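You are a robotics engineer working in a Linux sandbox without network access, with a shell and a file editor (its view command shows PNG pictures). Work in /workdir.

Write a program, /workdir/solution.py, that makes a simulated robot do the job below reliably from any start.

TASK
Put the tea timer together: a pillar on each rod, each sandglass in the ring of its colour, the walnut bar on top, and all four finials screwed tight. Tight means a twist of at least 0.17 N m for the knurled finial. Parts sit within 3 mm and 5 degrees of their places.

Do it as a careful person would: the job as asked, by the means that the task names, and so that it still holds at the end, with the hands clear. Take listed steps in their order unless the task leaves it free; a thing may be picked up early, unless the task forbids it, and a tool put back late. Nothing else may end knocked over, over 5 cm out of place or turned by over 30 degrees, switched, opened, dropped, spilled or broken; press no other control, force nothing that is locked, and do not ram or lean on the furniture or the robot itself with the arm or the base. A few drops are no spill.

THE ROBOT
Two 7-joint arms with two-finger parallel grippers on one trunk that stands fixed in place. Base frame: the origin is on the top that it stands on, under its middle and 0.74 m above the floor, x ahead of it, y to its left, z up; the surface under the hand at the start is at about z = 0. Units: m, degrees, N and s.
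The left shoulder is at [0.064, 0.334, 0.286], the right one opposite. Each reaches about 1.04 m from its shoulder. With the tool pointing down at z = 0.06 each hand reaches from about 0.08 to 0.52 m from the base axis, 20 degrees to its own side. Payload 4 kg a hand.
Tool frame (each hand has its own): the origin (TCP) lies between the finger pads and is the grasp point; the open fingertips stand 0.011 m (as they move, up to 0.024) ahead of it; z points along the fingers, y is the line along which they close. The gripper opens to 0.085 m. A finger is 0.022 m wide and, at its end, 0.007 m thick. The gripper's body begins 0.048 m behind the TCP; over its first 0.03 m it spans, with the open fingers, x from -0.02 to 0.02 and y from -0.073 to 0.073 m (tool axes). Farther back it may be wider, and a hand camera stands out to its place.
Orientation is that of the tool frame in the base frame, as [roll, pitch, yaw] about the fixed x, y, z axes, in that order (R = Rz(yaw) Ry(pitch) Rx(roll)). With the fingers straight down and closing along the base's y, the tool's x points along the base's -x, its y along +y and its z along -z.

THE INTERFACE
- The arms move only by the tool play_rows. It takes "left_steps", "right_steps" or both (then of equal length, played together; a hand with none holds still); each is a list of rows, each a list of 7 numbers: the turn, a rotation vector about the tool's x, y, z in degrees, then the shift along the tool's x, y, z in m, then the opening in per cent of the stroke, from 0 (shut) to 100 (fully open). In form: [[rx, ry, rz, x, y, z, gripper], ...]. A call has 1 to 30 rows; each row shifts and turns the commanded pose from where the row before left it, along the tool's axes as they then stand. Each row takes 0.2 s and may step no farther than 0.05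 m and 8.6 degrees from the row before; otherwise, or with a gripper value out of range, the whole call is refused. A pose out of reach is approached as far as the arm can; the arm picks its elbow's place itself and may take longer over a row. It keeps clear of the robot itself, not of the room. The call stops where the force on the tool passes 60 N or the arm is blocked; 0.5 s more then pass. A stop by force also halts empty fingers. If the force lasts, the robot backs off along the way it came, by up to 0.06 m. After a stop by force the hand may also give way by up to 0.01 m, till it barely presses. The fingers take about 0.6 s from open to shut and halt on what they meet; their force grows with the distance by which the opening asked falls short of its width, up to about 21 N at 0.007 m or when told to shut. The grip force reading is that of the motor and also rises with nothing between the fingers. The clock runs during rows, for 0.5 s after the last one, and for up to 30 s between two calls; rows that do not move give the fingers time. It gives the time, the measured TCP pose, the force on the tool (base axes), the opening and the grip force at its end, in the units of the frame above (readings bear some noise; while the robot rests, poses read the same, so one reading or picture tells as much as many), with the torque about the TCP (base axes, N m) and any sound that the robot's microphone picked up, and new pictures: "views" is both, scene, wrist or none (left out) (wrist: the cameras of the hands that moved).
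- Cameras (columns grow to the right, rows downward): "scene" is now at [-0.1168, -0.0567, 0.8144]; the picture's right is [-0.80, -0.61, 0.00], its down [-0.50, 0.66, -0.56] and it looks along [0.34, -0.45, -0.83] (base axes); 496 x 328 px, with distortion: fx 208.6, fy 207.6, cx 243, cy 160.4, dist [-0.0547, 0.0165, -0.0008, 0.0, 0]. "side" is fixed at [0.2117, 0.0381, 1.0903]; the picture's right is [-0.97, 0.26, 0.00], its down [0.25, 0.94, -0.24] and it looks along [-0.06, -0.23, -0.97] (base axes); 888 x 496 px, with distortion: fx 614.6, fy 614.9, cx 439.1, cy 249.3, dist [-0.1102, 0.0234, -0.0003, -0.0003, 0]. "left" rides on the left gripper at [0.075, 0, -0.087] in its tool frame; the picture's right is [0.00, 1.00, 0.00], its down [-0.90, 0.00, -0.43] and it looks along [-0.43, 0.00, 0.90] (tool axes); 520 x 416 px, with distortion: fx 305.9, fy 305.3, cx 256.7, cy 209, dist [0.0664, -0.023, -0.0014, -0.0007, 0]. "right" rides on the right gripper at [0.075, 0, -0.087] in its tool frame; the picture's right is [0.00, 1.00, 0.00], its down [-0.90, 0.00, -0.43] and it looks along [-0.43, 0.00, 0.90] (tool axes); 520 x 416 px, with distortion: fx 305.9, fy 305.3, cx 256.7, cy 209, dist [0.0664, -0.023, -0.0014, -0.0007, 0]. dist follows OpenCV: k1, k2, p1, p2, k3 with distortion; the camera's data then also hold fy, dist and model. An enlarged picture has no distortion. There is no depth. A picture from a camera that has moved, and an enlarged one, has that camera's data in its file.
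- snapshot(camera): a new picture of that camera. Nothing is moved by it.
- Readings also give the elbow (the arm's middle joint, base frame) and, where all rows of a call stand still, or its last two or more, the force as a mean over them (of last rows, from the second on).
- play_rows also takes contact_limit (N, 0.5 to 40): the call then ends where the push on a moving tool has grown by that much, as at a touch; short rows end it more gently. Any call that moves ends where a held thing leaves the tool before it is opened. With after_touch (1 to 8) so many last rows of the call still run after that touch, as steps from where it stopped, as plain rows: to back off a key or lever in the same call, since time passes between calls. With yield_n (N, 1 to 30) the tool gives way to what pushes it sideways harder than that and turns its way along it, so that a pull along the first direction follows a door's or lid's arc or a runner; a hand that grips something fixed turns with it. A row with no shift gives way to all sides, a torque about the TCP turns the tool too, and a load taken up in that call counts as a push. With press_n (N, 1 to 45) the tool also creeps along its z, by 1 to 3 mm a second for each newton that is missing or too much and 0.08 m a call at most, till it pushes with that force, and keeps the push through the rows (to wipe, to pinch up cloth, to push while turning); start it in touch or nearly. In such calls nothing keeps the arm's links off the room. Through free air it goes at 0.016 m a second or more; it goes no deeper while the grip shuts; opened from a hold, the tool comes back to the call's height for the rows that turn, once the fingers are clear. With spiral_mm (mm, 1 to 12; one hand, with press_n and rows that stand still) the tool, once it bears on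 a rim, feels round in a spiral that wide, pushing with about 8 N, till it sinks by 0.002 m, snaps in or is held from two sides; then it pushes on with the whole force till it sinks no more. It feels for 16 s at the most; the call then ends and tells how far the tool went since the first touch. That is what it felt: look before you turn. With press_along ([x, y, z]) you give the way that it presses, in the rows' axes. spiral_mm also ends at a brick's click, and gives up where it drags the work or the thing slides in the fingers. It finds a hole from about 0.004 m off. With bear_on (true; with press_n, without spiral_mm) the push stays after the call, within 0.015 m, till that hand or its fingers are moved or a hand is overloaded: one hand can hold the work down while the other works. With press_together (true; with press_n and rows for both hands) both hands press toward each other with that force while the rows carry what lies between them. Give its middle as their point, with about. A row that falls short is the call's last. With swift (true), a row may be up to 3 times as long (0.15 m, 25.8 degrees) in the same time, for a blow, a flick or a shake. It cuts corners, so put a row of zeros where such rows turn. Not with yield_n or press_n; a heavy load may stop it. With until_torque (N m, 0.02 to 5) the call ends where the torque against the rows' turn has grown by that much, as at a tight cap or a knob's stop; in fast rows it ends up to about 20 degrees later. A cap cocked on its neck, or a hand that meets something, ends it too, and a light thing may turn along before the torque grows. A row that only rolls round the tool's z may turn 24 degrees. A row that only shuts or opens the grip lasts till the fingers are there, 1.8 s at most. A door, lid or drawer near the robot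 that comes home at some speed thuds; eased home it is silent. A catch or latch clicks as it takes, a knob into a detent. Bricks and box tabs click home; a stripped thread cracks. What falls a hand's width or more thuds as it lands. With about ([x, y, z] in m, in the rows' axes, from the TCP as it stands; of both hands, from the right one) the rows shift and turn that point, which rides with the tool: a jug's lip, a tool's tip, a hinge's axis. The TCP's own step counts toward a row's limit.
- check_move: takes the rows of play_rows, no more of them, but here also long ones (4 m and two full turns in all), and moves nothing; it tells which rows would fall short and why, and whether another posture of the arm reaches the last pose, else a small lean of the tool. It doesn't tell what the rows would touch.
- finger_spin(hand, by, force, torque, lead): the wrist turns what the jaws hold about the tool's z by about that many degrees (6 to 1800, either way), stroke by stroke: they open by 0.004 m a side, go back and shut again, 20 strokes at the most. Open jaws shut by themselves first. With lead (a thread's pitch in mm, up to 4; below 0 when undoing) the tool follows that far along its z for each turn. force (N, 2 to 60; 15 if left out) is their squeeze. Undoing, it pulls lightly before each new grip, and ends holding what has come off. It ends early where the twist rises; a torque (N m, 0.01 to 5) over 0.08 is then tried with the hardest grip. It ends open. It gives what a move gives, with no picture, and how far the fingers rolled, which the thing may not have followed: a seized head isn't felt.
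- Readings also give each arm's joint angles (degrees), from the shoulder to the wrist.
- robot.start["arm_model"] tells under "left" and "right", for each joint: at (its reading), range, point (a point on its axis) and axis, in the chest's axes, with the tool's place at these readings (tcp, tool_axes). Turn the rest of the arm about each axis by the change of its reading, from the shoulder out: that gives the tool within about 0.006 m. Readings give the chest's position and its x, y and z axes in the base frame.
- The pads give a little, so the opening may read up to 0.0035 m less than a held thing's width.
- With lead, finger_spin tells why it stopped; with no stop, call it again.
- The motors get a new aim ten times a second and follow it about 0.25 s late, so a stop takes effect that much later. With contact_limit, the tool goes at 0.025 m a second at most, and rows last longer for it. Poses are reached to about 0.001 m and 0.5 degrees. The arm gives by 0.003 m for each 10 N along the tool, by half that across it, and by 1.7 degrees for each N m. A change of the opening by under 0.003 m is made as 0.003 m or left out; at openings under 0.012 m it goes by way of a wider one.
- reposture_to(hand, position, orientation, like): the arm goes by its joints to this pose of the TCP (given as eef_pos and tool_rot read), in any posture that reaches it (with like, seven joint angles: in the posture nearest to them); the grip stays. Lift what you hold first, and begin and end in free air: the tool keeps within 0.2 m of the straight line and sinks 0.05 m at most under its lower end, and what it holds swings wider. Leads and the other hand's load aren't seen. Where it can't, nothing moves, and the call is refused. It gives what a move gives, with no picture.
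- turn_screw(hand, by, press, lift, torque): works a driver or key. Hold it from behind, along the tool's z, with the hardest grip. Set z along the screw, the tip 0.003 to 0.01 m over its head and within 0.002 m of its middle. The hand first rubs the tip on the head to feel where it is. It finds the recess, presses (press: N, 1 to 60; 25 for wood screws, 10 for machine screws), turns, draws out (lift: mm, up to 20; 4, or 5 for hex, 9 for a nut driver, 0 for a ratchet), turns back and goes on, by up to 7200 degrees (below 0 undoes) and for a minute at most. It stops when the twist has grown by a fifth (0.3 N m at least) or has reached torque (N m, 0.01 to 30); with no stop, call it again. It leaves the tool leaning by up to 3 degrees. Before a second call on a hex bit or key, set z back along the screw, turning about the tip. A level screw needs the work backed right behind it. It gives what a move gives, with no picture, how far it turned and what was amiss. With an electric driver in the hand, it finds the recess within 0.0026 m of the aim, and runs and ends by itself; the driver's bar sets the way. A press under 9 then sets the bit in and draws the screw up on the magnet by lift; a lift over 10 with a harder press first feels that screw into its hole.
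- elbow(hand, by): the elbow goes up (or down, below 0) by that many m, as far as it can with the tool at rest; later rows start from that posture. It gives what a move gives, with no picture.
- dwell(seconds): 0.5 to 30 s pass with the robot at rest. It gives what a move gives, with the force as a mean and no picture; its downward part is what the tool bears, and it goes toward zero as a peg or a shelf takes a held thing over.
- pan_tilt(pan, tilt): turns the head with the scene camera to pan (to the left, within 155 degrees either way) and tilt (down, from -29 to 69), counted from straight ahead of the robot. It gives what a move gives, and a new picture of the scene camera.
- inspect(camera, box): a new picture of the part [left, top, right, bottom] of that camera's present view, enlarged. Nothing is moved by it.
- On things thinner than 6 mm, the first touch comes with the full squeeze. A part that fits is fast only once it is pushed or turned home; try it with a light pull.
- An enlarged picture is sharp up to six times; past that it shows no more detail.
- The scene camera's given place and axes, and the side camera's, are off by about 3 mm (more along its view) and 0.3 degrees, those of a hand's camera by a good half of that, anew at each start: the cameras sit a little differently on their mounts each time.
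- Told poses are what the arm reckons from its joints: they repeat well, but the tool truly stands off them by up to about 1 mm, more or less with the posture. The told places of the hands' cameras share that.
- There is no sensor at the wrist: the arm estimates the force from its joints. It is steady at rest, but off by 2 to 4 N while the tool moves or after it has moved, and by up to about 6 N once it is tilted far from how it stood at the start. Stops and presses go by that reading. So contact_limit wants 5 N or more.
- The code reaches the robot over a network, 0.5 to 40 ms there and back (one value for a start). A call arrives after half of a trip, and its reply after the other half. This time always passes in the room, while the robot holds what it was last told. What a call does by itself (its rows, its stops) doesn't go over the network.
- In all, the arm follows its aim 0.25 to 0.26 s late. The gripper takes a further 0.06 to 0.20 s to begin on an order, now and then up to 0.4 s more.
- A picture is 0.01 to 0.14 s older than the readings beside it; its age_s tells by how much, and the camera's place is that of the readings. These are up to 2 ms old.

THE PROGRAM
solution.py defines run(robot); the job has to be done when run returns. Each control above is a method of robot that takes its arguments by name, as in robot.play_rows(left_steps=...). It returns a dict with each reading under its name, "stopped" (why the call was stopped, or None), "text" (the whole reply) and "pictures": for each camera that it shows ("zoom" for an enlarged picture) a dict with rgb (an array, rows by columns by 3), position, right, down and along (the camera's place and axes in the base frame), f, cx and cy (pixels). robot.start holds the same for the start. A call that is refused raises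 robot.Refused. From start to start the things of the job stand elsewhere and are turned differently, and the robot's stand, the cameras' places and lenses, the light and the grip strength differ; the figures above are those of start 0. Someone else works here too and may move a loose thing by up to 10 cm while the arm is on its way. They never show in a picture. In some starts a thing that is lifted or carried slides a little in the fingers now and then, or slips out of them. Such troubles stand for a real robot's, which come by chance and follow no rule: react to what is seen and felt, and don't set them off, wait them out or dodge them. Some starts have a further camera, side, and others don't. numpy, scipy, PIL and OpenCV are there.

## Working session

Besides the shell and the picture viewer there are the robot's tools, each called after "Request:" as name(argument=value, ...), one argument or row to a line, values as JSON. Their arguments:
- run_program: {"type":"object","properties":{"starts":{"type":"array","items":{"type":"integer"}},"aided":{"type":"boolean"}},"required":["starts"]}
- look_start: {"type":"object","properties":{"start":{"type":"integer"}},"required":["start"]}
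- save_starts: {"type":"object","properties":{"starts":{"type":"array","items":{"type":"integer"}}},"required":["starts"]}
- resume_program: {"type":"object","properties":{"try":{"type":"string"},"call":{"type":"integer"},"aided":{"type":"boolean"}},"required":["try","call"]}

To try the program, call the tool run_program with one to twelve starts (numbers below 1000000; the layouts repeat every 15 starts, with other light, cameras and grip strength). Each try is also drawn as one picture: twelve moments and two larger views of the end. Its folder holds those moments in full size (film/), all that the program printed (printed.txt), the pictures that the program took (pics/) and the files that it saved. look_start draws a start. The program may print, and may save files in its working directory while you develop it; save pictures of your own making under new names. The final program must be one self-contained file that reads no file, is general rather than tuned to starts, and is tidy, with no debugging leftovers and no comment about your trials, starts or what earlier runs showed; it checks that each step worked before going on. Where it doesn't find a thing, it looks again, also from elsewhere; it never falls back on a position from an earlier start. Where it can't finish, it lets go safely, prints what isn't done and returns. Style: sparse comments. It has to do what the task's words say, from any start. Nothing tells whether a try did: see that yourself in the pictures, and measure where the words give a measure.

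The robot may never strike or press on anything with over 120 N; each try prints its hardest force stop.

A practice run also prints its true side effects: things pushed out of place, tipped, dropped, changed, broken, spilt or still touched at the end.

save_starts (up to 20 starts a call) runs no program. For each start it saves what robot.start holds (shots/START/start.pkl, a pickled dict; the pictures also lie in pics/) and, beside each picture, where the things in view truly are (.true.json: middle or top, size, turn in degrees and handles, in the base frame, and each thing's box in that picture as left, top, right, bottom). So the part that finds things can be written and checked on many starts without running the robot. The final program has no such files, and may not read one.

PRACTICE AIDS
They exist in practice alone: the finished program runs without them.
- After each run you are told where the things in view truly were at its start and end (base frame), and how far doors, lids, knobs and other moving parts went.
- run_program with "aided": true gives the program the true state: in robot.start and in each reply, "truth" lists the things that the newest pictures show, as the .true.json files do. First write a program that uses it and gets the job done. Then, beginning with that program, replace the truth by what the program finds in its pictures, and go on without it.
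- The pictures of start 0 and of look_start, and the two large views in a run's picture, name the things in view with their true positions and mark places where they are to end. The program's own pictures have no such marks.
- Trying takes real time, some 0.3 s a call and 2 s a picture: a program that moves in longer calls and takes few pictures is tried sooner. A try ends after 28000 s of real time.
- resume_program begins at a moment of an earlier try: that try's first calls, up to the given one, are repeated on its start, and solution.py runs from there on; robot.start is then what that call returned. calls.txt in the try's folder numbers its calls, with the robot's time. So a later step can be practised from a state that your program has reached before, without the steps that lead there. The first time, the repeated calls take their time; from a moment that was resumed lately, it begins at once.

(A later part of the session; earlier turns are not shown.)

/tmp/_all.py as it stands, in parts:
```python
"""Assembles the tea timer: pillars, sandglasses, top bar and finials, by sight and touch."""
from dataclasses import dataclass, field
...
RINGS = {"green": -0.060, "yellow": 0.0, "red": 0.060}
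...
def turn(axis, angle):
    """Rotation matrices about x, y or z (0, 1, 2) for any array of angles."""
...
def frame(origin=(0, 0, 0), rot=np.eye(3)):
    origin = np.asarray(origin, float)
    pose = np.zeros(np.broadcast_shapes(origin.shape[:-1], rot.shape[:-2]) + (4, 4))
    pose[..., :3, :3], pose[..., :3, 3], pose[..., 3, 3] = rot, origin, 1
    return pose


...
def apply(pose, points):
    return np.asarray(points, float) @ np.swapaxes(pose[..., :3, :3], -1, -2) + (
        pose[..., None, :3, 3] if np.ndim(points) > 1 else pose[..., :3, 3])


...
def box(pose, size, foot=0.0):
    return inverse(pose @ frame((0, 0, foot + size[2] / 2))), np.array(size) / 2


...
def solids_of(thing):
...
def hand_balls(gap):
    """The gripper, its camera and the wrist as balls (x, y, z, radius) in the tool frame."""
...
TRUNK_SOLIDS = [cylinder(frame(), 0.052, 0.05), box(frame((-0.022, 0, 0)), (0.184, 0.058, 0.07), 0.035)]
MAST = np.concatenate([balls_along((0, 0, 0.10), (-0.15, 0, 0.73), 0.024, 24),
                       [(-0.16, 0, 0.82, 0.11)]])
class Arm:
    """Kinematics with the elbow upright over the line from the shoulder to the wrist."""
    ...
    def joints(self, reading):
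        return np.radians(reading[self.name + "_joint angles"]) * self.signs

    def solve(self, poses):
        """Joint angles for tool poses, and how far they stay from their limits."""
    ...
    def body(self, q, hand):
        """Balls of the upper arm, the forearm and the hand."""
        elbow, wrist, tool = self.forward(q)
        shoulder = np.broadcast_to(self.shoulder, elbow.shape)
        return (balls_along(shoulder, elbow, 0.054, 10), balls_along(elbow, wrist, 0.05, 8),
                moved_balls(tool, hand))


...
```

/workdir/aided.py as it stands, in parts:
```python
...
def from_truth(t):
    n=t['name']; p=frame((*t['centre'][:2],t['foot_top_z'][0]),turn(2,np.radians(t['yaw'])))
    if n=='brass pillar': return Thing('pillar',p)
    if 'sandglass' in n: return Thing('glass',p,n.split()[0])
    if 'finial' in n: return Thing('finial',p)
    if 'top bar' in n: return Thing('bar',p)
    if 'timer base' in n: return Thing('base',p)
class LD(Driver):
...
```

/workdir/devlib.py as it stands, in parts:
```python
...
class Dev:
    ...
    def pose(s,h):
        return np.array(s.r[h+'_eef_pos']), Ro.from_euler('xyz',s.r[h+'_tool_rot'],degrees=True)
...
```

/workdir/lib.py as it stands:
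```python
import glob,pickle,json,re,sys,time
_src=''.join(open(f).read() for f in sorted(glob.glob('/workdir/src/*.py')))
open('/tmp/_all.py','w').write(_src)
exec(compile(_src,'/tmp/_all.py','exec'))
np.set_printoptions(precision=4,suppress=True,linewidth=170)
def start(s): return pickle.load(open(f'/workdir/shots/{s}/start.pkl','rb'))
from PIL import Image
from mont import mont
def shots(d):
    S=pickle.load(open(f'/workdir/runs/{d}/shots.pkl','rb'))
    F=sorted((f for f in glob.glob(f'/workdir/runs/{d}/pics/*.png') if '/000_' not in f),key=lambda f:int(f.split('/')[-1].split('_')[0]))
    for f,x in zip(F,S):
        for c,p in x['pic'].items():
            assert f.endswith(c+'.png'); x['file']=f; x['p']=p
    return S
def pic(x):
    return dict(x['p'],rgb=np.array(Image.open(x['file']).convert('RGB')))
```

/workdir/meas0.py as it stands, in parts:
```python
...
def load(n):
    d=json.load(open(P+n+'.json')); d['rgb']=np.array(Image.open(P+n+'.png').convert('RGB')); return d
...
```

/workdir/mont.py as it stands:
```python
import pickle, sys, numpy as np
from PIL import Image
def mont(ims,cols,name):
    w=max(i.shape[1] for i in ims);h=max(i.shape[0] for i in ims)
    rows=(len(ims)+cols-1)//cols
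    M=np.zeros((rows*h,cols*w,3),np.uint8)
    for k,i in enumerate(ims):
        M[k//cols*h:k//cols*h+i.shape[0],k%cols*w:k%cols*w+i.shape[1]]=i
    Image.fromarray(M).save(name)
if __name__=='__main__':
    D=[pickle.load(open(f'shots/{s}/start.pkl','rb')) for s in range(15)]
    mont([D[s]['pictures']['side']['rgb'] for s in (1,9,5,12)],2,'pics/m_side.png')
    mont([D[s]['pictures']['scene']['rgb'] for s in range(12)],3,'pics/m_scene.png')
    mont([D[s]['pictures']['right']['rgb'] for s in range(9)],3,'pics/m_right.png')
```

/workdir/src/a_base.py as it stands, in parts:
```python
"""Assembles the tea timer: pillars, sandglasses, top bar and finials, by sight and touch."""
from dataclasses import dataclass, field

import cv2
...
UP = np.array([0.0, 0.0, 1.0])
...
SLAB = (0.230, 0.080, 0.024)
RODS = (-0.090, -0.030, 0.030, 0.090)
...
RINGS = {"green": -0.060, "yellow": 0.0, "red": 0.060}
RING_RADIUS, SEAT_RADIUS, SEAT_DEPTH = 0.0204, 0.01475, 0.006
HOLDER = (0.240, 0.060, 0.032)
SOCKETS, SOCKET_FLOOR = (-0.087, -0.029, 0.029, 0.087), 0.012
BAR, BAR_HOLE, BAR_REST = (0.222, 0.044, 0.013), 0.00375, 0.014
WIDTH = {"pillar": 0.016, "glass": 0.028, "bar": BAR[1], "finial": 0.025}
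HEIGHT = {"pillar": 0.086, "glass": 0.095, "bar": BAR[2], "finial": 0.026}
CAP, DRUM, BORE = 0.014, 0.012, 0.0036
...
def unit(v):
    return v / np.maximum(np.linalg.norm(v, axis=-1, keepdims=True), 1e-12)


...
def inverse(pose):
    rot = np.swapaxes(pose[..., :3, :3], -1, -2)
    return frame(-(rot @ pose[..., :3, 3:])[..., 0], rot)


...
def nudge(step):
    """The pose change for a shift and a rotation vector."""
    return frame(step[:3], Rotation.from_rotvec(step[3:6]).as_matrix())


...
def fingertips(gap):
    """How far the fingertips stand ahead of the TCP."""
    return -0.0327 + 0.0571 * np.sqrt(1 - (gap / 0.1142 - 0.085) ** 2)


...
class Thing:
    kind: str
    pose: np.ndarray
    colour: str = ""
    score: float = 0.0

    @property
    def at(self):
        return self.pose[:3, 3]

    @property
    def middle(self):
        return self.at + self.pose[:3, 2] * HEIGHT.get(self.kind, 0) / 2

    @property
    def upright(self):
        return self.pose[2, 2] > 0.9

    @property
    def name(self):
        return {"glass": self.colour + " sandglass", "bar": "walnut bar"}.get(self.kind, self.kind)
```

```bash
cd /workdir && cat > stats0.py <<'EOF'
from lib import *
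import collections
def proj(p,X):
    c=(X-p['position'])@np.stack([p['right'],p['down'],p['along']],1); x,y=c[:,0]/c[:,2],c[:,1]/c[:,2]
    r=x*x+y*y
    if 'dist' in p:
        k=p['dist']; s=1+k[0]*r+k[1]*r*r; x,y=x*s+2*k[2]*x*y+k[3]*(r+2*x*x),y*s+k[2]*(r+2*y*y)+2*k[3]*x*y
    u,v=p['cx']+p['f']*x,p['cy']+p.get('fy',p['f'])*y; H,W=p['rgb'].shape[:2]
    ok=(c[:,2]>0)&(r<2.2)&(u>2)&(u<W-3)&(v>2)&(v<H-3); return u[ok].round().astype(int),v[ok].round().astype(int)
G=np.stack(np.meshgrid(np.arange(0.0,0.5,0.01),np.arange(-0.6,0.5,0.01),[0]),-1).reshape(-1,3)
def table(p):
    u,v=proj(p,G); c=p['rgb'][v,u].astype(float); c=c[c[:,1]>45]
    if len(c)<30: return None
    a,b=np.log((c[:,0]+1)/(c[:,1]+1)),np.log((c[:,1]+1)/(c[:,2]+1)); return np.median(a),np.median(b),np.median(c[:,1]),np.percentile(b,75)-np.percentile(b,25)
for s in range(15):
    st=start(s); print(s,' | '.join(f"{c} "+' '.join(f'{x:.2f}' for x in (table(p) or ())) for c,p in st['pictures'].items()))
for d in ('007_start1','007_start2'):
    print(d); print(' | '.join(x['args']['camera'][0]+' %.2f %.2f %.0f'%table(pic(x))[:3] for x in shots(d)[:40] if table(pic(x))))
EOF
python3 stats0.py
```

```text
0 scene 0.09 0.18 148.00 0.11 | right 0.11 0.16 127.00 0.08 | left 0.11 0.18 133.00 0.03 | side 0.05 0.13 142.00 0.07
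1 scene 0.11 0.14 132.00 0.06 | right 0.10 0.14 132.00 0.04 | left 0.11 0.12 122.00 0.02 | side 0.10 0.11 136.00 0.05
2 scene 0.11 0.09 95.00 0.11 | right 0.12 0.11 104.00 0.08 | left 0.09 0.08 104.00 0.03 | side 0.11 0.09 142.00 0.04
3 scene 0.15 0.14 134.00 0.14 | right 0.11 0.09 141.50 0.08 | left 0.07 0.07 136.00 0.09 | side 0.11 0.09 122.00 0.13
4 scene 0.14 0.11 128.00 0.08 | right 0.15 0.17 92.00 0.07 | left 0.09 0.11 168.00 0.02 | side 0.11 0.10 139.00 0.05
5 scene 0.13 0.14 109.00 0.08 | right 0.14 0.17 115.00 0.03 | left 0.09 0.11 131.00 0.02 | side 0.11 0.13 114.00 0.04
6 scene 0.14 0.13 154.00 0.10 | right 0.13 0.14 115.00 0.07 | left 0.14 0.14 120.00 0.07 | side 0.13 0.13 129.00 0.10
7 scene 0.14 0.12 157.00 0.08 | right 0.22 0.20 128.50 0.06 | left 0.10 0.11 176.00 0.02 | side 0.16 0.13 151.00 0.03
8 scene 0.17 0.15 113.00 0.05 | right 0.10 0.14 108.00 0.04 | left 0.07 0.11 131.00 0.02 | side 0.08 0.10 121.00 0.07
9 scene 0.09 0.11 125.00 0.04 | right 0.16 0.14 112.00 0.03 | left 0.13 0.14 117.00 0.02 | side 0.16 0.15 137.00 0.04
10 scene 0.12 0.18 114.00 0.10 | right 0.11 0.15 128.00 0.08 | left 0.09 0.14 133.00 0.03 | side 0.15 0.17 127.00 0.04
11 scene 0.14 0.17 96.00 0.05 | right 0.12 0.17 92.00 0.04 | left 0.14 0.17 114.00 0.03 | side 0.11 0.14 102.00 0.08
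12 scene 0.09 0.11 126.00 0.10 | right 0.17 0.17 119.00 0.09 | left 0.11 0.12 157.00 0.02 | side 0.12 0.13 144.00 0.05
13 scene 0.09 0.13 108.00 0.05 | right 0.12 0.18 100.00 0.03 | left 0.17 0.21 108.00 0.02 | side 0.12 0.17 109.00 0.08
14 scene 0.15 0.16 144.00 0.09 | right 0.09 0.13 115.00 0.05 | left 0.13 0.16 127.00 0.02 | side 0.13 0.12 121.00 0.04
007_start1
s 0.09 0.12 148 | s 0.12 0.16 117 | s 0.09 0.12 142 | s 0.10 0.13 133 | r 0.09 0.13 127 | r 0.10 0.14 116 | r 0.09 0.13 131 | r 0.13 0.17 101 | r 0.09 0.13 121 | r 0.11 0.15 105 | r 0.10 0.13 119 | r 0.09 0.13 124 | r 0.11 0.15 116 | r 0.09 0.13 127 | r 0.14 0.18 118 | r 0.09 0.13 120 | r 0.11 0.14 120 | r 0.10 0.13 120 | r 0.12 0.17 108 | r 0.13 0.19 94 | r 0.13 0.18 110 | r 0.15 0.21 97 | r 0.10 0.13 119 | r 0.10 0.14 109 | r 0.10 0.13 131 | r 0.10 0.13 122 | r 0.10 0.14 121 | r 0.10 0.13 128 | r 0.12 0.16 114 | r 0.10 0.14 115 | r 0.11 0.14 111 | r 0.11 0.14 108 | r 0.09 0.12 129 | r 0.09 0.13 117 | r 0.10 0.14 126 | r 0.17 0.22 107 | r 0.10 0.13 102 | r 0.10 0.14 109 | r 0.10 0.14 111 | r 0.09 0.13 132
007_start2
s 0.10 0.09 92 | s 0.12 0.11 87 | s 0.10 0.09 98 | s 0.13 0.11 94 | l 0.09 0.09 97 | l 0.09 0.09 96 | l 0.09 0.09 96 | l 0.10 0.09 91 | l 0.09 0.09 100 | l 0.09 0.09 92 | l 0.09 0.09 100 | r 0.12 0.11 111 | r 0.12 0.11 101 | r 0.12 0.11 119 | r 0.12 0.11 105 | r 0.12 0.12 122 | r 0.12 0.12 97 | r 0.12 0.12 118 | l 0.09 0.09 98 | l 0.09 0.09 99 | l 0.09 0.09 92 | l 0.11 0.10 92 | l 0.09 0.09 105 | l 0.09 0.09 91 | l 0.09 0.09 93 | l 0.08 0.09 99 | l 0.10 0.10 84 | l 0.08 0.08 100 | l 0.13 0.13 93 | l 0.09 0.09 98 | l 0.08 0.08 88 | l 0.09 0.09 87 | l 0.09 0.09 95 | l 0.09 0.09 93 | l 0.09 0.09 104 | l 0.08 0.08 89 | l 0.09 0.09 99 | l 0.08 0.09 87 | l 0.09 0.09 96 | r 0.12 0.11 117
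```

```bash
cd /workdir && cat > stats1.py <<'EOF'
from lib import *
import collections
exec(open('stats0.py').read().split('for s in range(15)')[0].split('import collections')[1])
D=collections.defaultdict(list)
def add(k,p,X,w):
    u,v=proj(p,np.array(X,float)); c=cv2.blur(p['rgb'],(2,2))[v,u].astype(float)/np.exp([w[0],0,-w[1]])
    D[k]+=list(np.c_[np.log((c[:,0]+4)/(c[:,1]+4)),np.log((c[:,1]+4)/(c[:,2]+4)),np.log((c[:,1]+2)/w[2])])
rng=np.random.default_rng(0)
def do(p,truth,w):
    for t in truth:
        n=t['name']; P=frame((*t['centre'][:2],t['foot_top_z'][0]),turn(2,np.radians(t['yaw'])))
        j=lambda s,k=6: rng.uniform(-1,1,(k,3))*s
        if 'sandglass' in n: add(n,p,apply(P,j((.005,.005,.004))+(0,0,.089)),w)
        elif 'finial' in n: add(n,p,apply(P,j((.006,.006,.003))+(0,0,.009)),w)
        elif 'pillar' in n and 'holder' not in n: add(n,p,apply(P,j((.002,.002,.012))+(0,0,.058)),w)
        elif 'top bar' in n: add(n,p,apply(P,j((.1,.014,0),12)+(0,0,.013)),w)
        elif 'holder' in n: add(n,p,apply(P,j((0,0,0),1)*0+[(x,y,.032) for x in(-.02,.02) for y in (-.11,-.06,0,.06,.11)]),w)
        elif 'teak' in n: add(n,p,apply(P,j((.06,.008,0),8)+(0,0,.013)),w)
        elif 'timer base' in n:
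            add('slab',p,apply(P,j((.1,.005,0))+(0,.03,.024)),w)
            for c,x in RINGS.items(): a=rng.uniform(0,7,4); add(c+' ring',p,apply(P,np.c_[x+.0178*np.cos(a),.0178*np.sin(a),a*0+.024]),w)
for d in sorted(glob.glob('runs/007*')):
    S=shots(d[5:]); W={}
    for c in ('left','right','scene','side'):
        t=[table(pic(x)) for x in S if x['args']['camera']==c]; t=[x for x in t if x]
        if t: W[c]=np.median(t,0)
    for x in S:
        if x['tag'].startswith(('gate','near')) or x['args']['camera'] in('scene','side'): do(pic(x),x['truth'],W[x['args']['camera']])
    for x in S[:14]:
        p=pic(x); add('ground',p,G[::40],W[x['args']['camera']])
im=np.full((2*450,2*700,3),255,np.uint8)
col={'green sandglass':(0,160,0),'green ring':(100,230,100),'red sandglass':(220,0,0),'red ring':(255,130,150),'yellow sandglass':(200,200,0),'yellow ring':(240,240,90),'knurled finial':(255,120,0),'brass pillar':(160,90,200),'walnut top bar':(80,30,10),'pillar holder':(0,200,200),'teak slat':(0,0,255),'slab':(0,0,0),'ground':(170,170,170)}
for k,v in sorted(D.items(),key=lambda kv:kv[0]!='ground'):
    v=np.array(v); print(f'{k:18s}',len(v),' a',np.percentile(v[:,0],[10,25,50,75,90]).round(2),' b',np.percentile(v[:,1],[10,25,50,75,90]).round(2),' L',np.percentile(v[:,2],[10,50,90]).round(2))
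    for a,b,L in v[rng.permutation(len(v))[:700]]: cv2.circle(im,(int(500+a*450),int(750-b*380)),2,col[k],-1)
for a in np.arange(-1,2,.25): cv2.putText(im,f'{a:.2f}',(int(500+a*450),890),0,.5,(0,0,0))
for b in np.arange(-.25,2,.25): cv2.putText(im,f'{b:.2f}',(0,int(750-b*380)),0,.5,(0,0,0))
Image.fromarray(im).save('pics/a.png')
EOF
python3 stats1.py
```

```text
ground             4120  a [-0.03 -0.01  0.01  0.09  0.17]  b [-0.03 -0.01  0.01  0.1   0.24]  L [-1.69 -0.08  0.23]
brass pillar       1643  a [-0.02  0.12  0.28  0.38  0.42]  b [-0.03  0.22  0.62  0.79  0.91]  L [-1.3  -0.22  0.27]
green sandglass    355  a [-0.85 -0.81 -0.58 -0.3   0.08]  b [0.09 0.24 0.48 0.65 0.7 ]  L [-1.32  0.08  0.29]
yellow sandglass   387  a [-0.02  0.06  0.12  0.2   0.24]  b [0.01 0.19 1.11 1.37 1.68]  L [-1.66  0.24  0.48]
red sandglass      443  a [0.04 0.28 0.98 1.19 1.26]  b [-0.08 -0.04  0.01  0.07  0.13]  L [-1.75 -0.83  0.01]
walnut top bar     371  a [-0.05  0.08  0.33  0.37  0.39]  b [-0.08  0.09  0.23  0.3   0.34]  L [-1.37 -0.73  0.4 ]
knurled finial     1020  a [-0.05  0.03  0.14  0.31  0.37]  b [-0.08  0.05  0.21  0.65  0.81]  L [-1.8  -0.46  0.43]
slab               398  a [-0.07 -0.05 -0.03  0.02  0.13]  b [-0.08 -0.06 -0.03  0.02  0.15]  L [-1.37  0.39  0.57]
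green ring         290  a [-0.63 -0.45 -0.16  0.02  0.15]  b [-0.03  0.05  0.25  0.49  0.63]  L [-1.59 -0.06  0.28]
yellow ring        253  a [-0.01  0.04  0.08  0.16  0.24]  b [-0.    0.11  0.41  0.68  0.95]  L [-1.62  0.07  0.41]
red ring           215  a [0.   0.08 0.2  0.67 0.99]  b [-0.04 -0.01  0.06  0.15  0.28]  L [-1.84 -0.62  0.15]
pillar holder      747  a [0.04 0.08 0.12 0.17 0.24]  b [0.11 0.21 0.26 0.29 0.38]  L [-1.01  0.24  0.42]
pipe holder        227  a [-0.05 -0.01  0.03  0.1   0.17]  b [-0.09 -0.02  0.02  0.14  0.25]  L [-1.74 -0.23  0.43]Traceback (most recent call last):
  File "/workdir/stats1.py", line 35, in <module>
    for a,b,L in v[rng.permutation(len(v))[:700]]: cv2.circle(im,(int(500+a*450),int(750-b*380)),2,col[k],-1)
                                                                                                   ~~~^^^
KeyError: 'pipe holder'
```

```bash
cd /workdir && python3 - <<'EOF'
from lib import *
T={}
for s in (1,0):
  for f in glob.glob(f'shots/{s}/pics/*.true.json'):
    for t in json.load(open(f))['things']: T[(s,t['name'],tuple(t['centre']))]=t
seen=set()
for k,t in T.items():
    if (k[0],t['name'],tuple(t['size'])) not in seen and not any(w in t['name'] for w in('finial','sandglass','brass pillar')): seen.add((k[0],t['name'],tuple(t['size']))); print(k[0],t['name'],t['centre'],t['size'],t['yaw'])
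S=shots('007_start1'); A=shots('007_start2')
mont([pic(x)['rgb'] for x in S[:4]+A[:4]],4,'pics/a.png')
EOF
```

```text
1 walnut top bar [0.313, -0.286, 0.021] [0.222, 0.044, 0.013] -92.0
1 marble timer base [0.16, 0.005, 0.067] [0.23, 0.08, 0.133] -90.0
1 pillar holder [0.174, 0.185, 0.016] [0.06, 0.24, 0.032] -90.0
1 teak slat [0.335, 0.655, 0.021] [0.228, 0.05, 0.014] -90.0
0 walnut top bar [0.482, -0.443, 0.021] [0.222, 0.044, 0.013] -53.0
0 bar rest [0.482, -0.443, 0.007] [0.17, 0.08, 0.014] -53.0
0 marble timer base [0.251, -0.308, 0.067] [0.23, 0.08, 0.133] -45.0
```

View /workdir/pics/a.png

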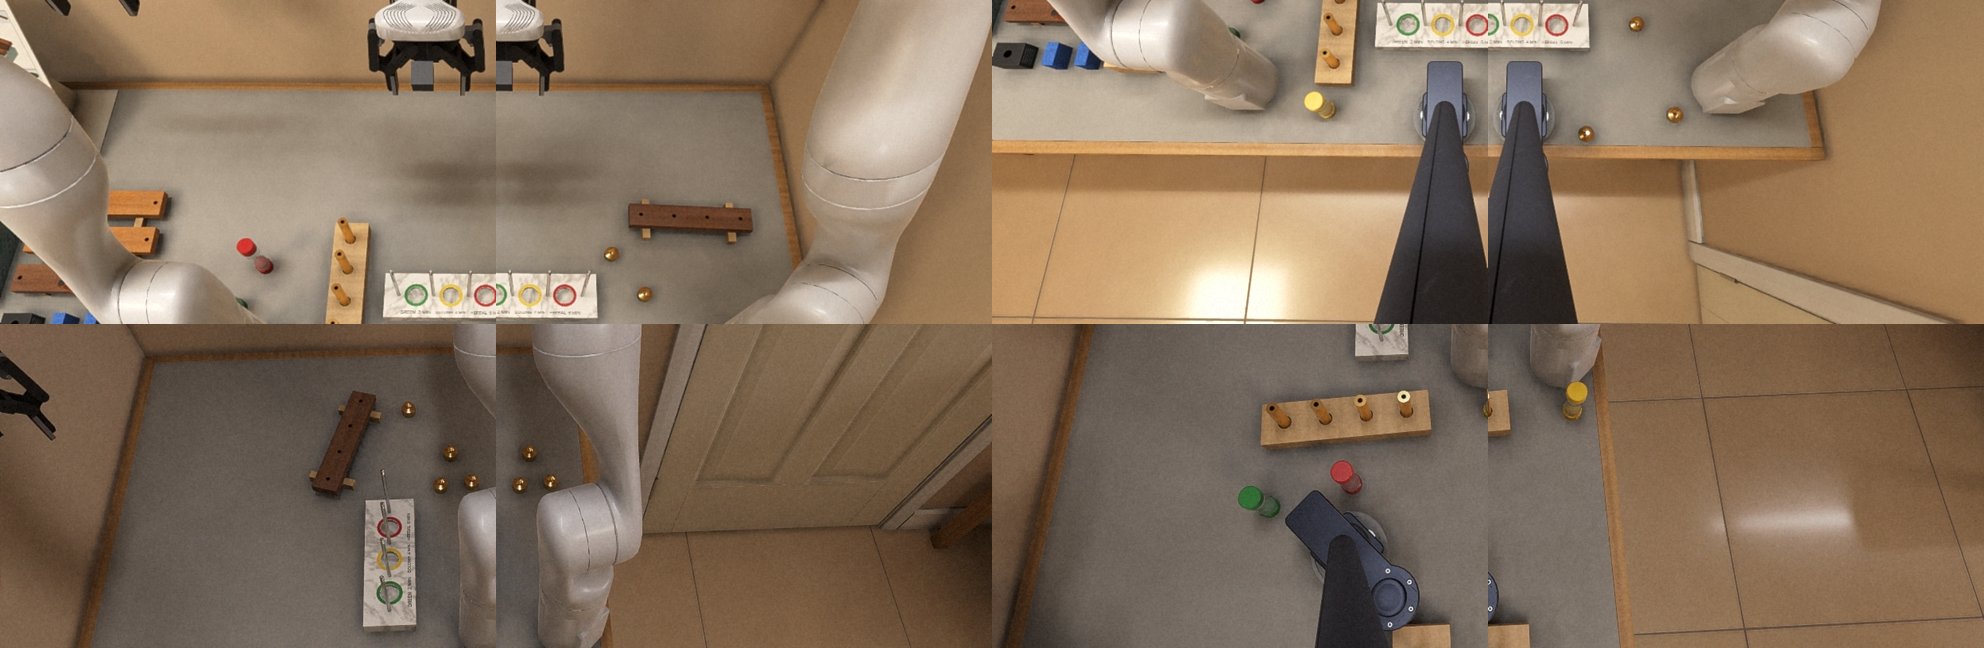

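```bash
cd /workdir
cat > src/e_sight.py <<'EOF'


# ---------------------------------------------------------------- pictures

# The least and greatest hue in degrees, and the saturations at which a colour begins and is full.
HUES = {"red": (-30, 18, 0.2, 0.45), "walnut": (18, 50, 0.15, 0.3), "wood": (46, 84, 0.1, 0.2),
        "brass": (48, 82, 0.36, 0.56), "yellow": (72, 106, 0.25, 0.55), "green": (112, 178, 0.12, 0.35)}
GREY = 128.0


def ramp(value, low, high):
    return np.clip((value - low) / (high - low), 0, 1)


def tint(colours, hue):
    """How surely balanced colours have a hue, from 0 to 1."""
    red, green, blue = np.moveaxis(np.log(np.maximum(colours, 0) + 4), -1, 0)
    saturation = np.hypot(red - green, green - blue)
    if hue in HUES:
        low, high, pale, full = HUES[hue]
        angle = np.degrees(np.arctan2(green - blue, red - green))
        return ramp(angle, low - 5, low + 5) * ramp(angle, high + 5, high - 5) * ramp(saturation, pale, full)
    light = green - np.log(GREY)
    if hue == "marble":
        return ramp(light, 0.1, 0.3) * ramp(saturation, 0.2, 0.1)
    return ramp(np.abs(light + 0.2), 0.9, 0.7) * ramp(saturation, 0.22, 0.14)


def camera_pose(picture):
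    return frame(picture["position"], np.stack([picture[key] for key in ("right", "down", "along")], 1))


def sample(image, pixels):
    pixels = np.float32(pixels)
    flat = pixels.reshape(-1, 2)
    flat = np.resize(flat, (len(flat) // 1000 + 1, 1000, 2))
    values = cv2.remap(image, flat, None, cv2.INTER_LINEAR, borderMode=cv2.BORDER_REPLICATE)
    return values.reshape((-1,) + image.shape[2:])[:pixels[..., 0].size].reshape(pixels.shape[:-1] + image.shape[2:])


def crossed(solid, eye, points, margin):
    """Whether the lines of sight to the points pass through a solid."""
    into, half = solid
    start, half = apply(into, eye), half + margin
    way = apply(into, points) - start
    flat = slice(2, 3) if len(half) == 2 else slice(0, 3)
    with np.errstate(all="ignore"):
        a, b = [(side * half[2 - len(way.T[flat]) + len(half) - 2:] - start[flat]) / way[:, flat] for side in (-1, 1)]
        near, far = np.minimum(a, b).max(1), np.maximum(a, b).min(1)
        if len(half) == 2:
            square, toward = (way[:, :2] ** 2).sum(1), -way[:, :2] @ start[:2]
            root = np.sqrt(toward ** 2 - square * (start[:2] @ start[:2] - half[0] ** 2))
            near, far = np.maximum(near, (toward - root) / square), np.minimum(far, (toward + root) / square)
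    return (near < far) & (far > 0) & (near < 1 - 0.003 / np.linalg.norm(way, axis=1))


def hand_solids(tool, gap):
    """What the gripper hides from its own camera."""
    tip = fingertips(gap)
    parts = [((0.023, 0.008, 0.04), 0.004, tip - 0.04), ((0.026, 0.012, 0.04), 0.012, tip - 0.058),
             ((0.036, 0.030, 0.04), 0.014, tip - 0.082)]
    solids = [box(tool @ frame((0, side * (gap / 2 + out), 0)), size, foot)
              for size, out, foot in parts for side in (-1, 1)]
    return solids + [box(tool, (0.04, 0.146, 0.03), -0.078)]


class View:
    """A picture with its camera, and the parts of the robot that stand in its way."""

    def __init__(self, picture, balls, solids, gain=1.0, correction=np.eye(4)):
        self.rgb = np.float32(picture["rgb"] * gain)
        self.told = camera_pose(picture)
        self.pose = self.told @ correction
        self.focal = np.array([picture["f"], picture.get("fy", picture["f"])])
        self.centre = np.array([picture["cx"], picture["cy"]])
        self.size = np.array(self.rgb.shape[1::-1])
        self.lens = picture.get("dist", np.zeros(5))
        self.balls, self.solids, self.tints = balls, solids, {}

    @property
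    def eye(self):
        return self.pose[:3, 3]

    def project(self, points):
        local = (points - self.eye) @ self.pose[:3, :3]
        x, y = np.moveaxis(local[..., :2] / np.maximum(local[..., 2:], 1e-3), -1, 0)
        k1, k2, p1, p2, k3 = self.lens
        square = np.minimum(x * x + y * y, 3.0)
        scale = 1 + square * (k1 + square * (k2 + square * k3)) + 2 * (p1 * y + p2 * x)
        return np.stack([x * scale + p2 * square, y * scale + p1 * square], -1) * self.focal + self.centre

    def frames(self, points, border=3):
        pixels = self.project(points)
        ahead = (points - self.eye) @ self.pose[:3, 2] > 0.02
        return ahead & (pixels > border).all(-1) & (pixels < self.size - 1 - border).all(-1)

    def sees(self, points, solids=(), own=()):
        seen = self.frames(points)
        points = points[seen]
        reach = np.linalg.norm(points - self.eye, axis=1, keepdims=True)
        balls = self.balls[:, :3] - self.eye
        along = np.float32((points - self.eye) / reach) @ np.float32(balls.T)
        passing = (along ** 2 > (balls ** 2).sum(1) - self.balls[:, 3] ** 2) & (along > 0) & (along < reach)
        hidden = passing.any(1)
        for group, margin in ((self.solids, 0.0005), (solids, 0.001), (own, -0.0005)):
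            for solid in group:
                hidden |= crossed(solid, self.eye, points, margin)
        seen[seen] = ~hidden
        return seen

    def tinted(self, hue):
        if hue not in self.tints:
            self.tints[hue] = np.float32(tint(cv2.GaussianBlur(self.rgb, (0, 0), 0.7), hue))
        return self.tints[hue]


# ---------------------------------------------------------------- fitting edges

def edge_rows(hue, points, tangent, face, other, outward=None):
    """Points on an edge with its direction, the two faces that meet there, and the way out of its colour."""
    columns = np.broadcast_arrays(points, tangent, face, other, face + other if outward is None else outward)
    return hue, np.stack(columns, -2).reshape(-1, 5, 3)


def spokes(count):
    angles = np.linspace(0, 2 * np.pi, count, endpoint=False)
    return turn(2, angles)[:, :, 0], turn(2, angles)[:, :, 1]


def circle_edges(hue, at, radius, face=UP, side=1):
    out, along = spokes(int(12 + 1500 * radius))
    return [edge_rows(hue, at + radius * out, along, face, face, side * out)]


def cylinder_edges(hue, radius, low, high, x=0.0):
    out, along = spokes(int(12 + 2000 * radius))
    rims = [edge_rows(hue, (x, 0, z) + radius * out, along, out, face) for z, face in ((low, -UP), (high, UP))]
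    out = spokes(60)[0][:, None]
    heights = np.linspace(low, high, 4 + int((high - low) / 0.005))[1:-1, None] * UP
    facets = [out @ turn(2, side * np.pi / 60) for side in (-1, 1)]
    return rims + [edge_rows(hue, (x, 0, 0) + radius * out + heights, UP, *facets)]


def box_edges(hue, size):
    half, axes, rows = np.array(size) / 2, np.eye(3), []
    for i, j, k in ((0, 1, 2), (1, 2, 0), (2, 0, 1)):
        steps = np.linspace(-half[i], half[i], 3 + int(size[i] / 0.005))[1:-1, None] * axes[i] + half[2] * UP
        rows += [edge_rows(hue, steps + (a + b) * half, axes[i], a, b)
                 for a in (axes[j], -axes[j]) for b in (axes[k], -axes[k])]
    return rows


@cache
def edges_of(kind, colour):
    height, radius = HEIGHT.get(kind), WIDTH.get(kind, 0) / 2
    if kind == "pillar":
        rows = cylinder_edges("brass", radius, 0, height)
        rows += circle_edges("hole", height * UP, BORE) + circle_edges("hole", 0 * UP, BORE, -UP)
    elif kind == "glass":
        rows = cylinder_edges(colour, radius, 0, CAP) + cylinder_edges(colour, radius, height - CAP, height)
    elif kind == "finial":
        rows = cylinder_edges("brass", 0.0127, 0, DRUM) + circle_edges("any", height * UP, 0.003)
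    elif kind == "bar":
        rows = box_edges("walnut", BAR)
        rows += [row for x in RODS for row in circle_edges("hole", (x, 0, height), BAR_HOLE)]
    elif kind == "holder":
        rows = box_edges("wood", HOLDER)
        rows += [row for x in SOCKETS for row in circle_edges("any", (x, 0, HOLDER[2]), 0.0095)]
    else:
        rows = box_edges("any", SLAB) + [row for x in RODS for row in cylinder_edges("any", 0.003, SLAB[2], 0.132, x)]
        for hue, x in RINGS.items():
            rows += circle_edges(hue, (x, 0, SLAB[2]), RING_RADIUS)
            rows += circle_edges(hue, (x, 0, SLAB[2]), RING_BORE, side=-1)
    return np.concatenate([[hue] * len(part) for hue, part in rows]), np.concatenate([part for _, part in rows])


class Match:
    """The edges of a thing that a view should show, and the likely edges of the picture near them."""

    def __init__(self, view, thing, solids, reach):
        hues, rows = edges_of(thing.kind, thing.colour)
        toward = apply(inverse(thing.pose), view.eye) - rows[:, 0]
        facing = (rows[:, 2:4] * toward[:, None]).sum(-1) > 0
        marking = (rows[:, 2] == rows[:, 3]).all(-1)
        crease = facing.all(1) & ~marking
        shown = facing.any(1) & (~crease | (np.abs(rows[:, 2] * rows[:, 3]).sum(-1) < 0.5))
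        points = apply(thing.pose, rows[:, 0])
        shown[shown] = ~np.any([crossed(own, view.eye, points[shown], -0.0005) for own in solids_of(thing)], 0)
        self.view, self.whole = view, max((shown & ~crease).sum(), 1)
        shown[shown] = view.sees(points[shown], solids)
        hues, rows, points, self.crease = hues[shown], rows[shown], points[shown], crease[shown]
        self.hues, self.points, self.pixels = hues, rows[:, 0], view.project(points)
        along, out = [view.project(points + 1e-4 * rows[:, k] @ thing.pose[:3, :3].T) - self.pixels for k in (1, 4)]
        self.normals = unit(along[:, ::-1] * [1, -1])
        self.normals *= np.where((self.normals * out).sum(1, keepdims=True) < 0, -1, 1)
        self.scale = view.focal[0] / max(np.linalg.norm(thing.middle - view.eye), 0.08)
        self.reach = max(reach * self.scale, 2.5)
        self.offsets, self.merits = self.edges()

    def edges(self):
        steps = np.arange(-np.ceil(self.reach) - 4, np.ceil(self.reach) + 4.1, 0.5)
        line = self.pixels[:, None] + steps[:, None] * self.normals[:, None]
        beside = self.normals[:, None, ::-1] * [1, -1]
        colours = np.mean([sample(self.view.rgb, line + k * beside) for k in (-1, 0, 1)], 0)
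        slope = ndimage.gaussian_filter1d(colours, 1.4, axis=1, order=1) * 2
        strength = np.linalg.norm(slope, axis=-1) / np.sqrt(ndimage.uniform_filter1d(colours.mean(-1), 9, axis=1) + 10)
        inner, outer = np.roll(colours, 4, axis=1), np.roll(colours, -4, axis=1)
        fits = np.ones(strength.shape)
        for hue in set(self.hues) - {"any"}:
            k = self.hues == hue
            if hue == "hole":
                fits[k] = slope[k].sum(-1) > 0
            else:
                fits[k] = 0.25 + 0.75 * tint(inner[k], hue) * (1 - 0.6 * tint(outer[k], hue) * ~self.crease[k, None])
        before, after = np.roll(strength, 1, axis=1), np.roll(strength, -1, axis=1)
        peak = (strength > before) & (strength >= after) & (np.abs(steps) <= self.reach)
        merits = peak * fits * ramp(strength, 0.15, 0.9)
        offsets = steps + 0.25 * (before - after) / np.minimum(before + after - 2 * strength, -1e-6)
        best = np.argsort(-merits, axis=1)[:, :5]
        return np.take_along_axis(offsets, best, 1), np.take_along_axis(merits, best, 1)

    def moved(self, pose):
        """How far the thing's edges go along their normals if it takes another pose."""
        return ((self.view.project(apply(pose, self.points)) - self.pixels) * self.normals).sum(1)

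    def pull(self, moved, blur):
        """The offset that each edge is drawn to, and how firmly."""
        weights = self.merits * np.exp(-0.5 * ((self.offsets - moved[:, None]) / blur) ** 2)
        total = weights.sum(1)
        return (weights * self.offsets).sum(1) / (total + 1e-9), total / (total + 0.3)

    def support(self):
        """The merit of the picture's edge at each outline point."""
        blur = max(0.9, 0.0005 * self.scale)
        return (self.merits * np.exp(-0.5 * (self.offsets / blur) ** 2)).max(1, initial=0)[~self.crease]


def fit(views, thing, solids, spread, reach, pivot=None):
    """The thing laid on the pictures' edges; it may shift and turn by about spread in the pivot's axes."""
    pivot = frame(thing.middle) if pivot is None else pivot
    held, step, spread = inverse(pivot) @ thing.pose, np.zeros(6), np.array(spread) + 1e-7

    def placed(by):
        return replace(thing, pose=pivot @ nudge(by) @ held)

    for share in (1.0, 0.4, 0.1):
        matches = [Match(view, placed(step), solids, share * reach) for view in views]
        nearby = [placed(step + 1e-4 * axis).pose for axis in np.eye(6)]
        slopes = [np.stack([match.moved(pose) / 1e-4 for pose in nearby], 1) for match in matches]
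        change = np.zeros(6)
        for sharpness in (0.7, 0.55, 0.4, 0.3, 0.22, 0.22):
            system, drive = np.diag(spread ** -2.0), -step / spread ** 2
            for match, slope in zip(matches, slopes):
                blur = max(sharpness * match.reach, 0.7)
                offsets, weights = match.pull(slope @ change, blur)
                weights = weights / (blur + 0.3) ** 2
                system, drive = system + slope.T * weights @ slope, drive + slope.T @ (weights * offsets)
            change = np.linalg.solve(system, drive)
        step = step + change
    found = placed(step)
    matches = [Match(view, found, solids, 0) for view in views]
    support = np.concatenate([match.support() for match in matches])
    found.seen = max((~match.crease).sum() / match.whole for match in matches)
    found.score = support.sum() / (len(support) + 5)
    return found
EOF
python3 - <<'EOF'
import re
s=open('/workdir/src/a_base.py').read()
s=s.replace("from dataclasses import dataclass, field\n","from dataclasses import dataclass, replace\nfrom functools import cache\n")
s=s.replace("RING_RADIUS, SEAT_RADIUS, SEAT_DEPTH = 0.0204, 0.01475, 0.006","RING_RADIUS, RING_BORE, SEAT_DEPTH = 0.0204, 0.0153, 0.006")
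s=s.replace("    score: float = 0.0\n","    score: float = 0.0\n    seen: float = 0.0\n")
open('/workdir/src/a_base.py','w').write(s)
s=open('/workdir/src/e_sight.py').read()
s=s.replace("""    flat = slice(2, 3) if len(half) == 2 else slice(0, 3)
    with np.errstate(all="ignore"):
        a, b = [(side * half[2 - len(way.T[flat]) + len(half) - 2:] - start[flat]) / way[:, flat] for side in (-1, 1)]
""","""    flat = slice(-1 if len(half) == 2 else -3, None)
    with np.errstate(all="ignore"):
        a, b = [(side * half[flat] - start[flat]) / way[:, flat] for side in (-1, 1)]
""")
open('/workdir/src/e_sight.py','w').write(s)
EOF
cat >> lib.py <<'EOF'
def from_truth(t):
    n=t['name']; p=frame((*t['centre'][:2],t['foot_top_z'][0]),turn(2,np.radians(t['yaw'])))
    if n=='brass pillar': return Thing('pillar',p)
    if 'sandglass' in n: return Thing('glass',p,n.split()[0])
    if 'finial' in n: return Thing('finial',p)
    if 'top bar' in n: return Thing('bar',p)
    if 'timer base' in n: return Thing('base',p)
    if n=='pillar holder': return Thing('holder',p@frame(rot=turn(2,np.pi/2)))
    if n=='bar rest': return Thing('rest',p)
def draw(view,things,solids=None,k=1):
    im=np.clip(view.rgb,0,255).astype(np.uint8); im=cv2.resize(im,None,fx=k,fy=k,interpolation=cv2.INTER_CUBIC)
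    for t in things:
        if t.kind=='rest': continue
        m=Match(view,t,[s for o in (things if solids is None else solids) if o is not t and not(o.kind==t.kind and np.linalg.norm(o.at-t.at)<.012) for s in solids_of(o)],0)
        sup=(m.merits*np.exp(-.5*(m.offsets/max(.9,.0005*m.scale))**2)).max(1,initial=0)
        for (u,v),q,c in zip(m.pixels,sup,m.crease): cv2.circle(im,(int(((u+.5)*k-.5)*8),int(((v+.5)*k-.5)*8)),6,(0,255,255) if q>.5 and c else (0,255,0) if q>.5 else (255,0,255) if q>.15 else (255,0,0),-1,cv2.LINE_AA,3)
    return im
def tool_of(r,h): return frame(r[h+'_eef_pos'],Rotation.from_euler('xyz',r[h+'_tool_rot'],degrees=True).as_matrix())
_G=np.stack(np.meshgrid(np.arange(0.0,0.5,0.01),np.arange(-0.6,0.5,0.01),[0]),-1).reshape(-1,3)
def mkview(p,cam,reading,arms,gain=None,corr=np.eye(4)):
    balls=[MAST[:-1]]; sol=list(TRUNK_SOLIDS)
    for a in arms:
        b=a.body(a.joints(reading),hand_balls(reading[a.name+'_finger_gap'])); balls+=[a.column]
        if a.name==cam: sol+=hand_solids(tool_of(reading,cam),reading[cam+'_finger_gap']); balls+=[b[0]]
        else: balls+=list(b)
    balls=np.concatenate(balls)
    if gain is None:
        v=View(p,balls,sol); c=sample(v.rgb,v.project(_G[v.sees(_G)])); gain=GREY/np.median(c,0) if len(c)>20 else np.array([.9,1,1.13])
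    v=View(p,balls,sol,gain,corr); v.gain=gain; return v
class Run:
    def __init__(s,d):
        s.S=shots(d); n=int(d.split('start')[1]); s.st=start(n%15); s.arms=[Arm(h,s.st) for h in('left','right')]; s.gain={}
        for c in ('left','right','scene','side'):
            X=[x for x in s.S if x['args']['camera']==c][:12]
            if X: s.gain[c]=np.median([mkview(pic(x),c,x['reading'],s.arms).gain for x in X],0)
    def view(s,x,corr=np.eye(4)): c=x['args']['camera']; return mkview(pic(x),c,x['reading'],s.arms,s.gain[c],corr)
    def things(s,x): return [t for t in map(from_truth,x['truth']) if t]
EOF
cat > t1.py <<'EOF'
from lib import *
R=Run('007_start1'); X={x['n']:x for x in R.S}; ims=[]
for n in (7,101,122,176,198,216):
    x=X[n]; v=R.view(x); T=R.things(x); F=[]
    for t in T:
        if t.kind=='rest': continue
        t0=time.time(); f=fit([v],t,[s for o in T if o is not t for s in solids_of(o)],(.004,.004,.0005,.003,.003,.03),0.004); F.append(f)
        if f.seen>.3: print(n,t.name,((f.at-t.at)*1e3).round(1),round(f.score,2),round(f.seen,2),end=' | ')
    print(round(time.time()-t0,3)); ims.append(draw(v,F,T,1.25))
mont(ims,3,'pics/a.png')
EOF
python3 t1.py
```

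```text
7 pillar [-2.3  1.  -0.1] 0.75 0.73 | 7 pillar [-1.9  1.  -0.1] 0.75 0.73 | 7 pillar [-1.6  0.5 -0.1] 0.64 0.75 | 7 pillar [-1.4  0.4 -0.1] 0.68 0.75 | 7 yellow sandglass [-4.2  0.9 -0.4] 0.73 1.0 | 7 holder [-1.9  1.1  0.7] 0.86 0.71 | 7 base [-2.5  0.9  0.5] 0.82 0.5 | 0.036
101 pillar [ 2.2 -2.2 -0. ] 0.66 0.78 | 101 pillar [-1.9 -0.5 -0.1] 0.42 0.66 | 101 yellow sandglass [ 1.3 -1.4 -0.3] 0.58 1.0 | 101 red sandglass [ 3.3 -0.  -0.2] 0.82 0.75 | 101 holder [ 2.2 -1.9  0.2] 0.88 0.42 | 101 base [ 2.  -2.4  0.7] 0.79 0.38 | 0.028
122 pillar [-2.2  0.7  0. ] 0.2 0.81 | 122 pillar [-1.7  0.4 -0. ] 0.6 0.4 | 122 pillar [-1.5 -0.4 -0.1] 0.28 0.8 | 122 pillar [-2.4  0.2 -0.1] 0.55 0.77 | 122 yellow sandglass [-1.8  0.8 -0.3] 0.56 0.68 | 122 finial [-3.2 -0.2  0. ] 0.75 0.8 | 122 finial [-4.  -0.9  0. ] 0.77 0.74 | 122 finial [-2.4 -0.1  0. ] 0.77 1.0 | 122 finial [-2.3 -0.4  0. ] 0.75 1.0 | 122 base [-2.1  0.5  0.9] 0.86 0.55 | 0.009
176 walnut bar [0.1 0.8 1.1] 0.81 0.95 | 176 finial [-2.1  2.4  0.1] 0.8 1.0 | 176 finial [-1.3  2.7  0. ] 0.84 0.87 | 0.02
198 finial [-3.   1.   0.1] 0.7 0.54 | 198 finial [-1.2  0.8  0. ] 0.76 1.0 | 198 finial [-0.5  1.2 -0. ] 0.6 1.0 | 0.012
216 walnut bar [0.7 0.8 1.1] 0.69 0.45 | 216 finial [-0.4 -2.2  0.1] 0.8 0.78 | 216 finial [ 0.9 -0.5  0.3] 0.64 1.0 | 0.011
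```

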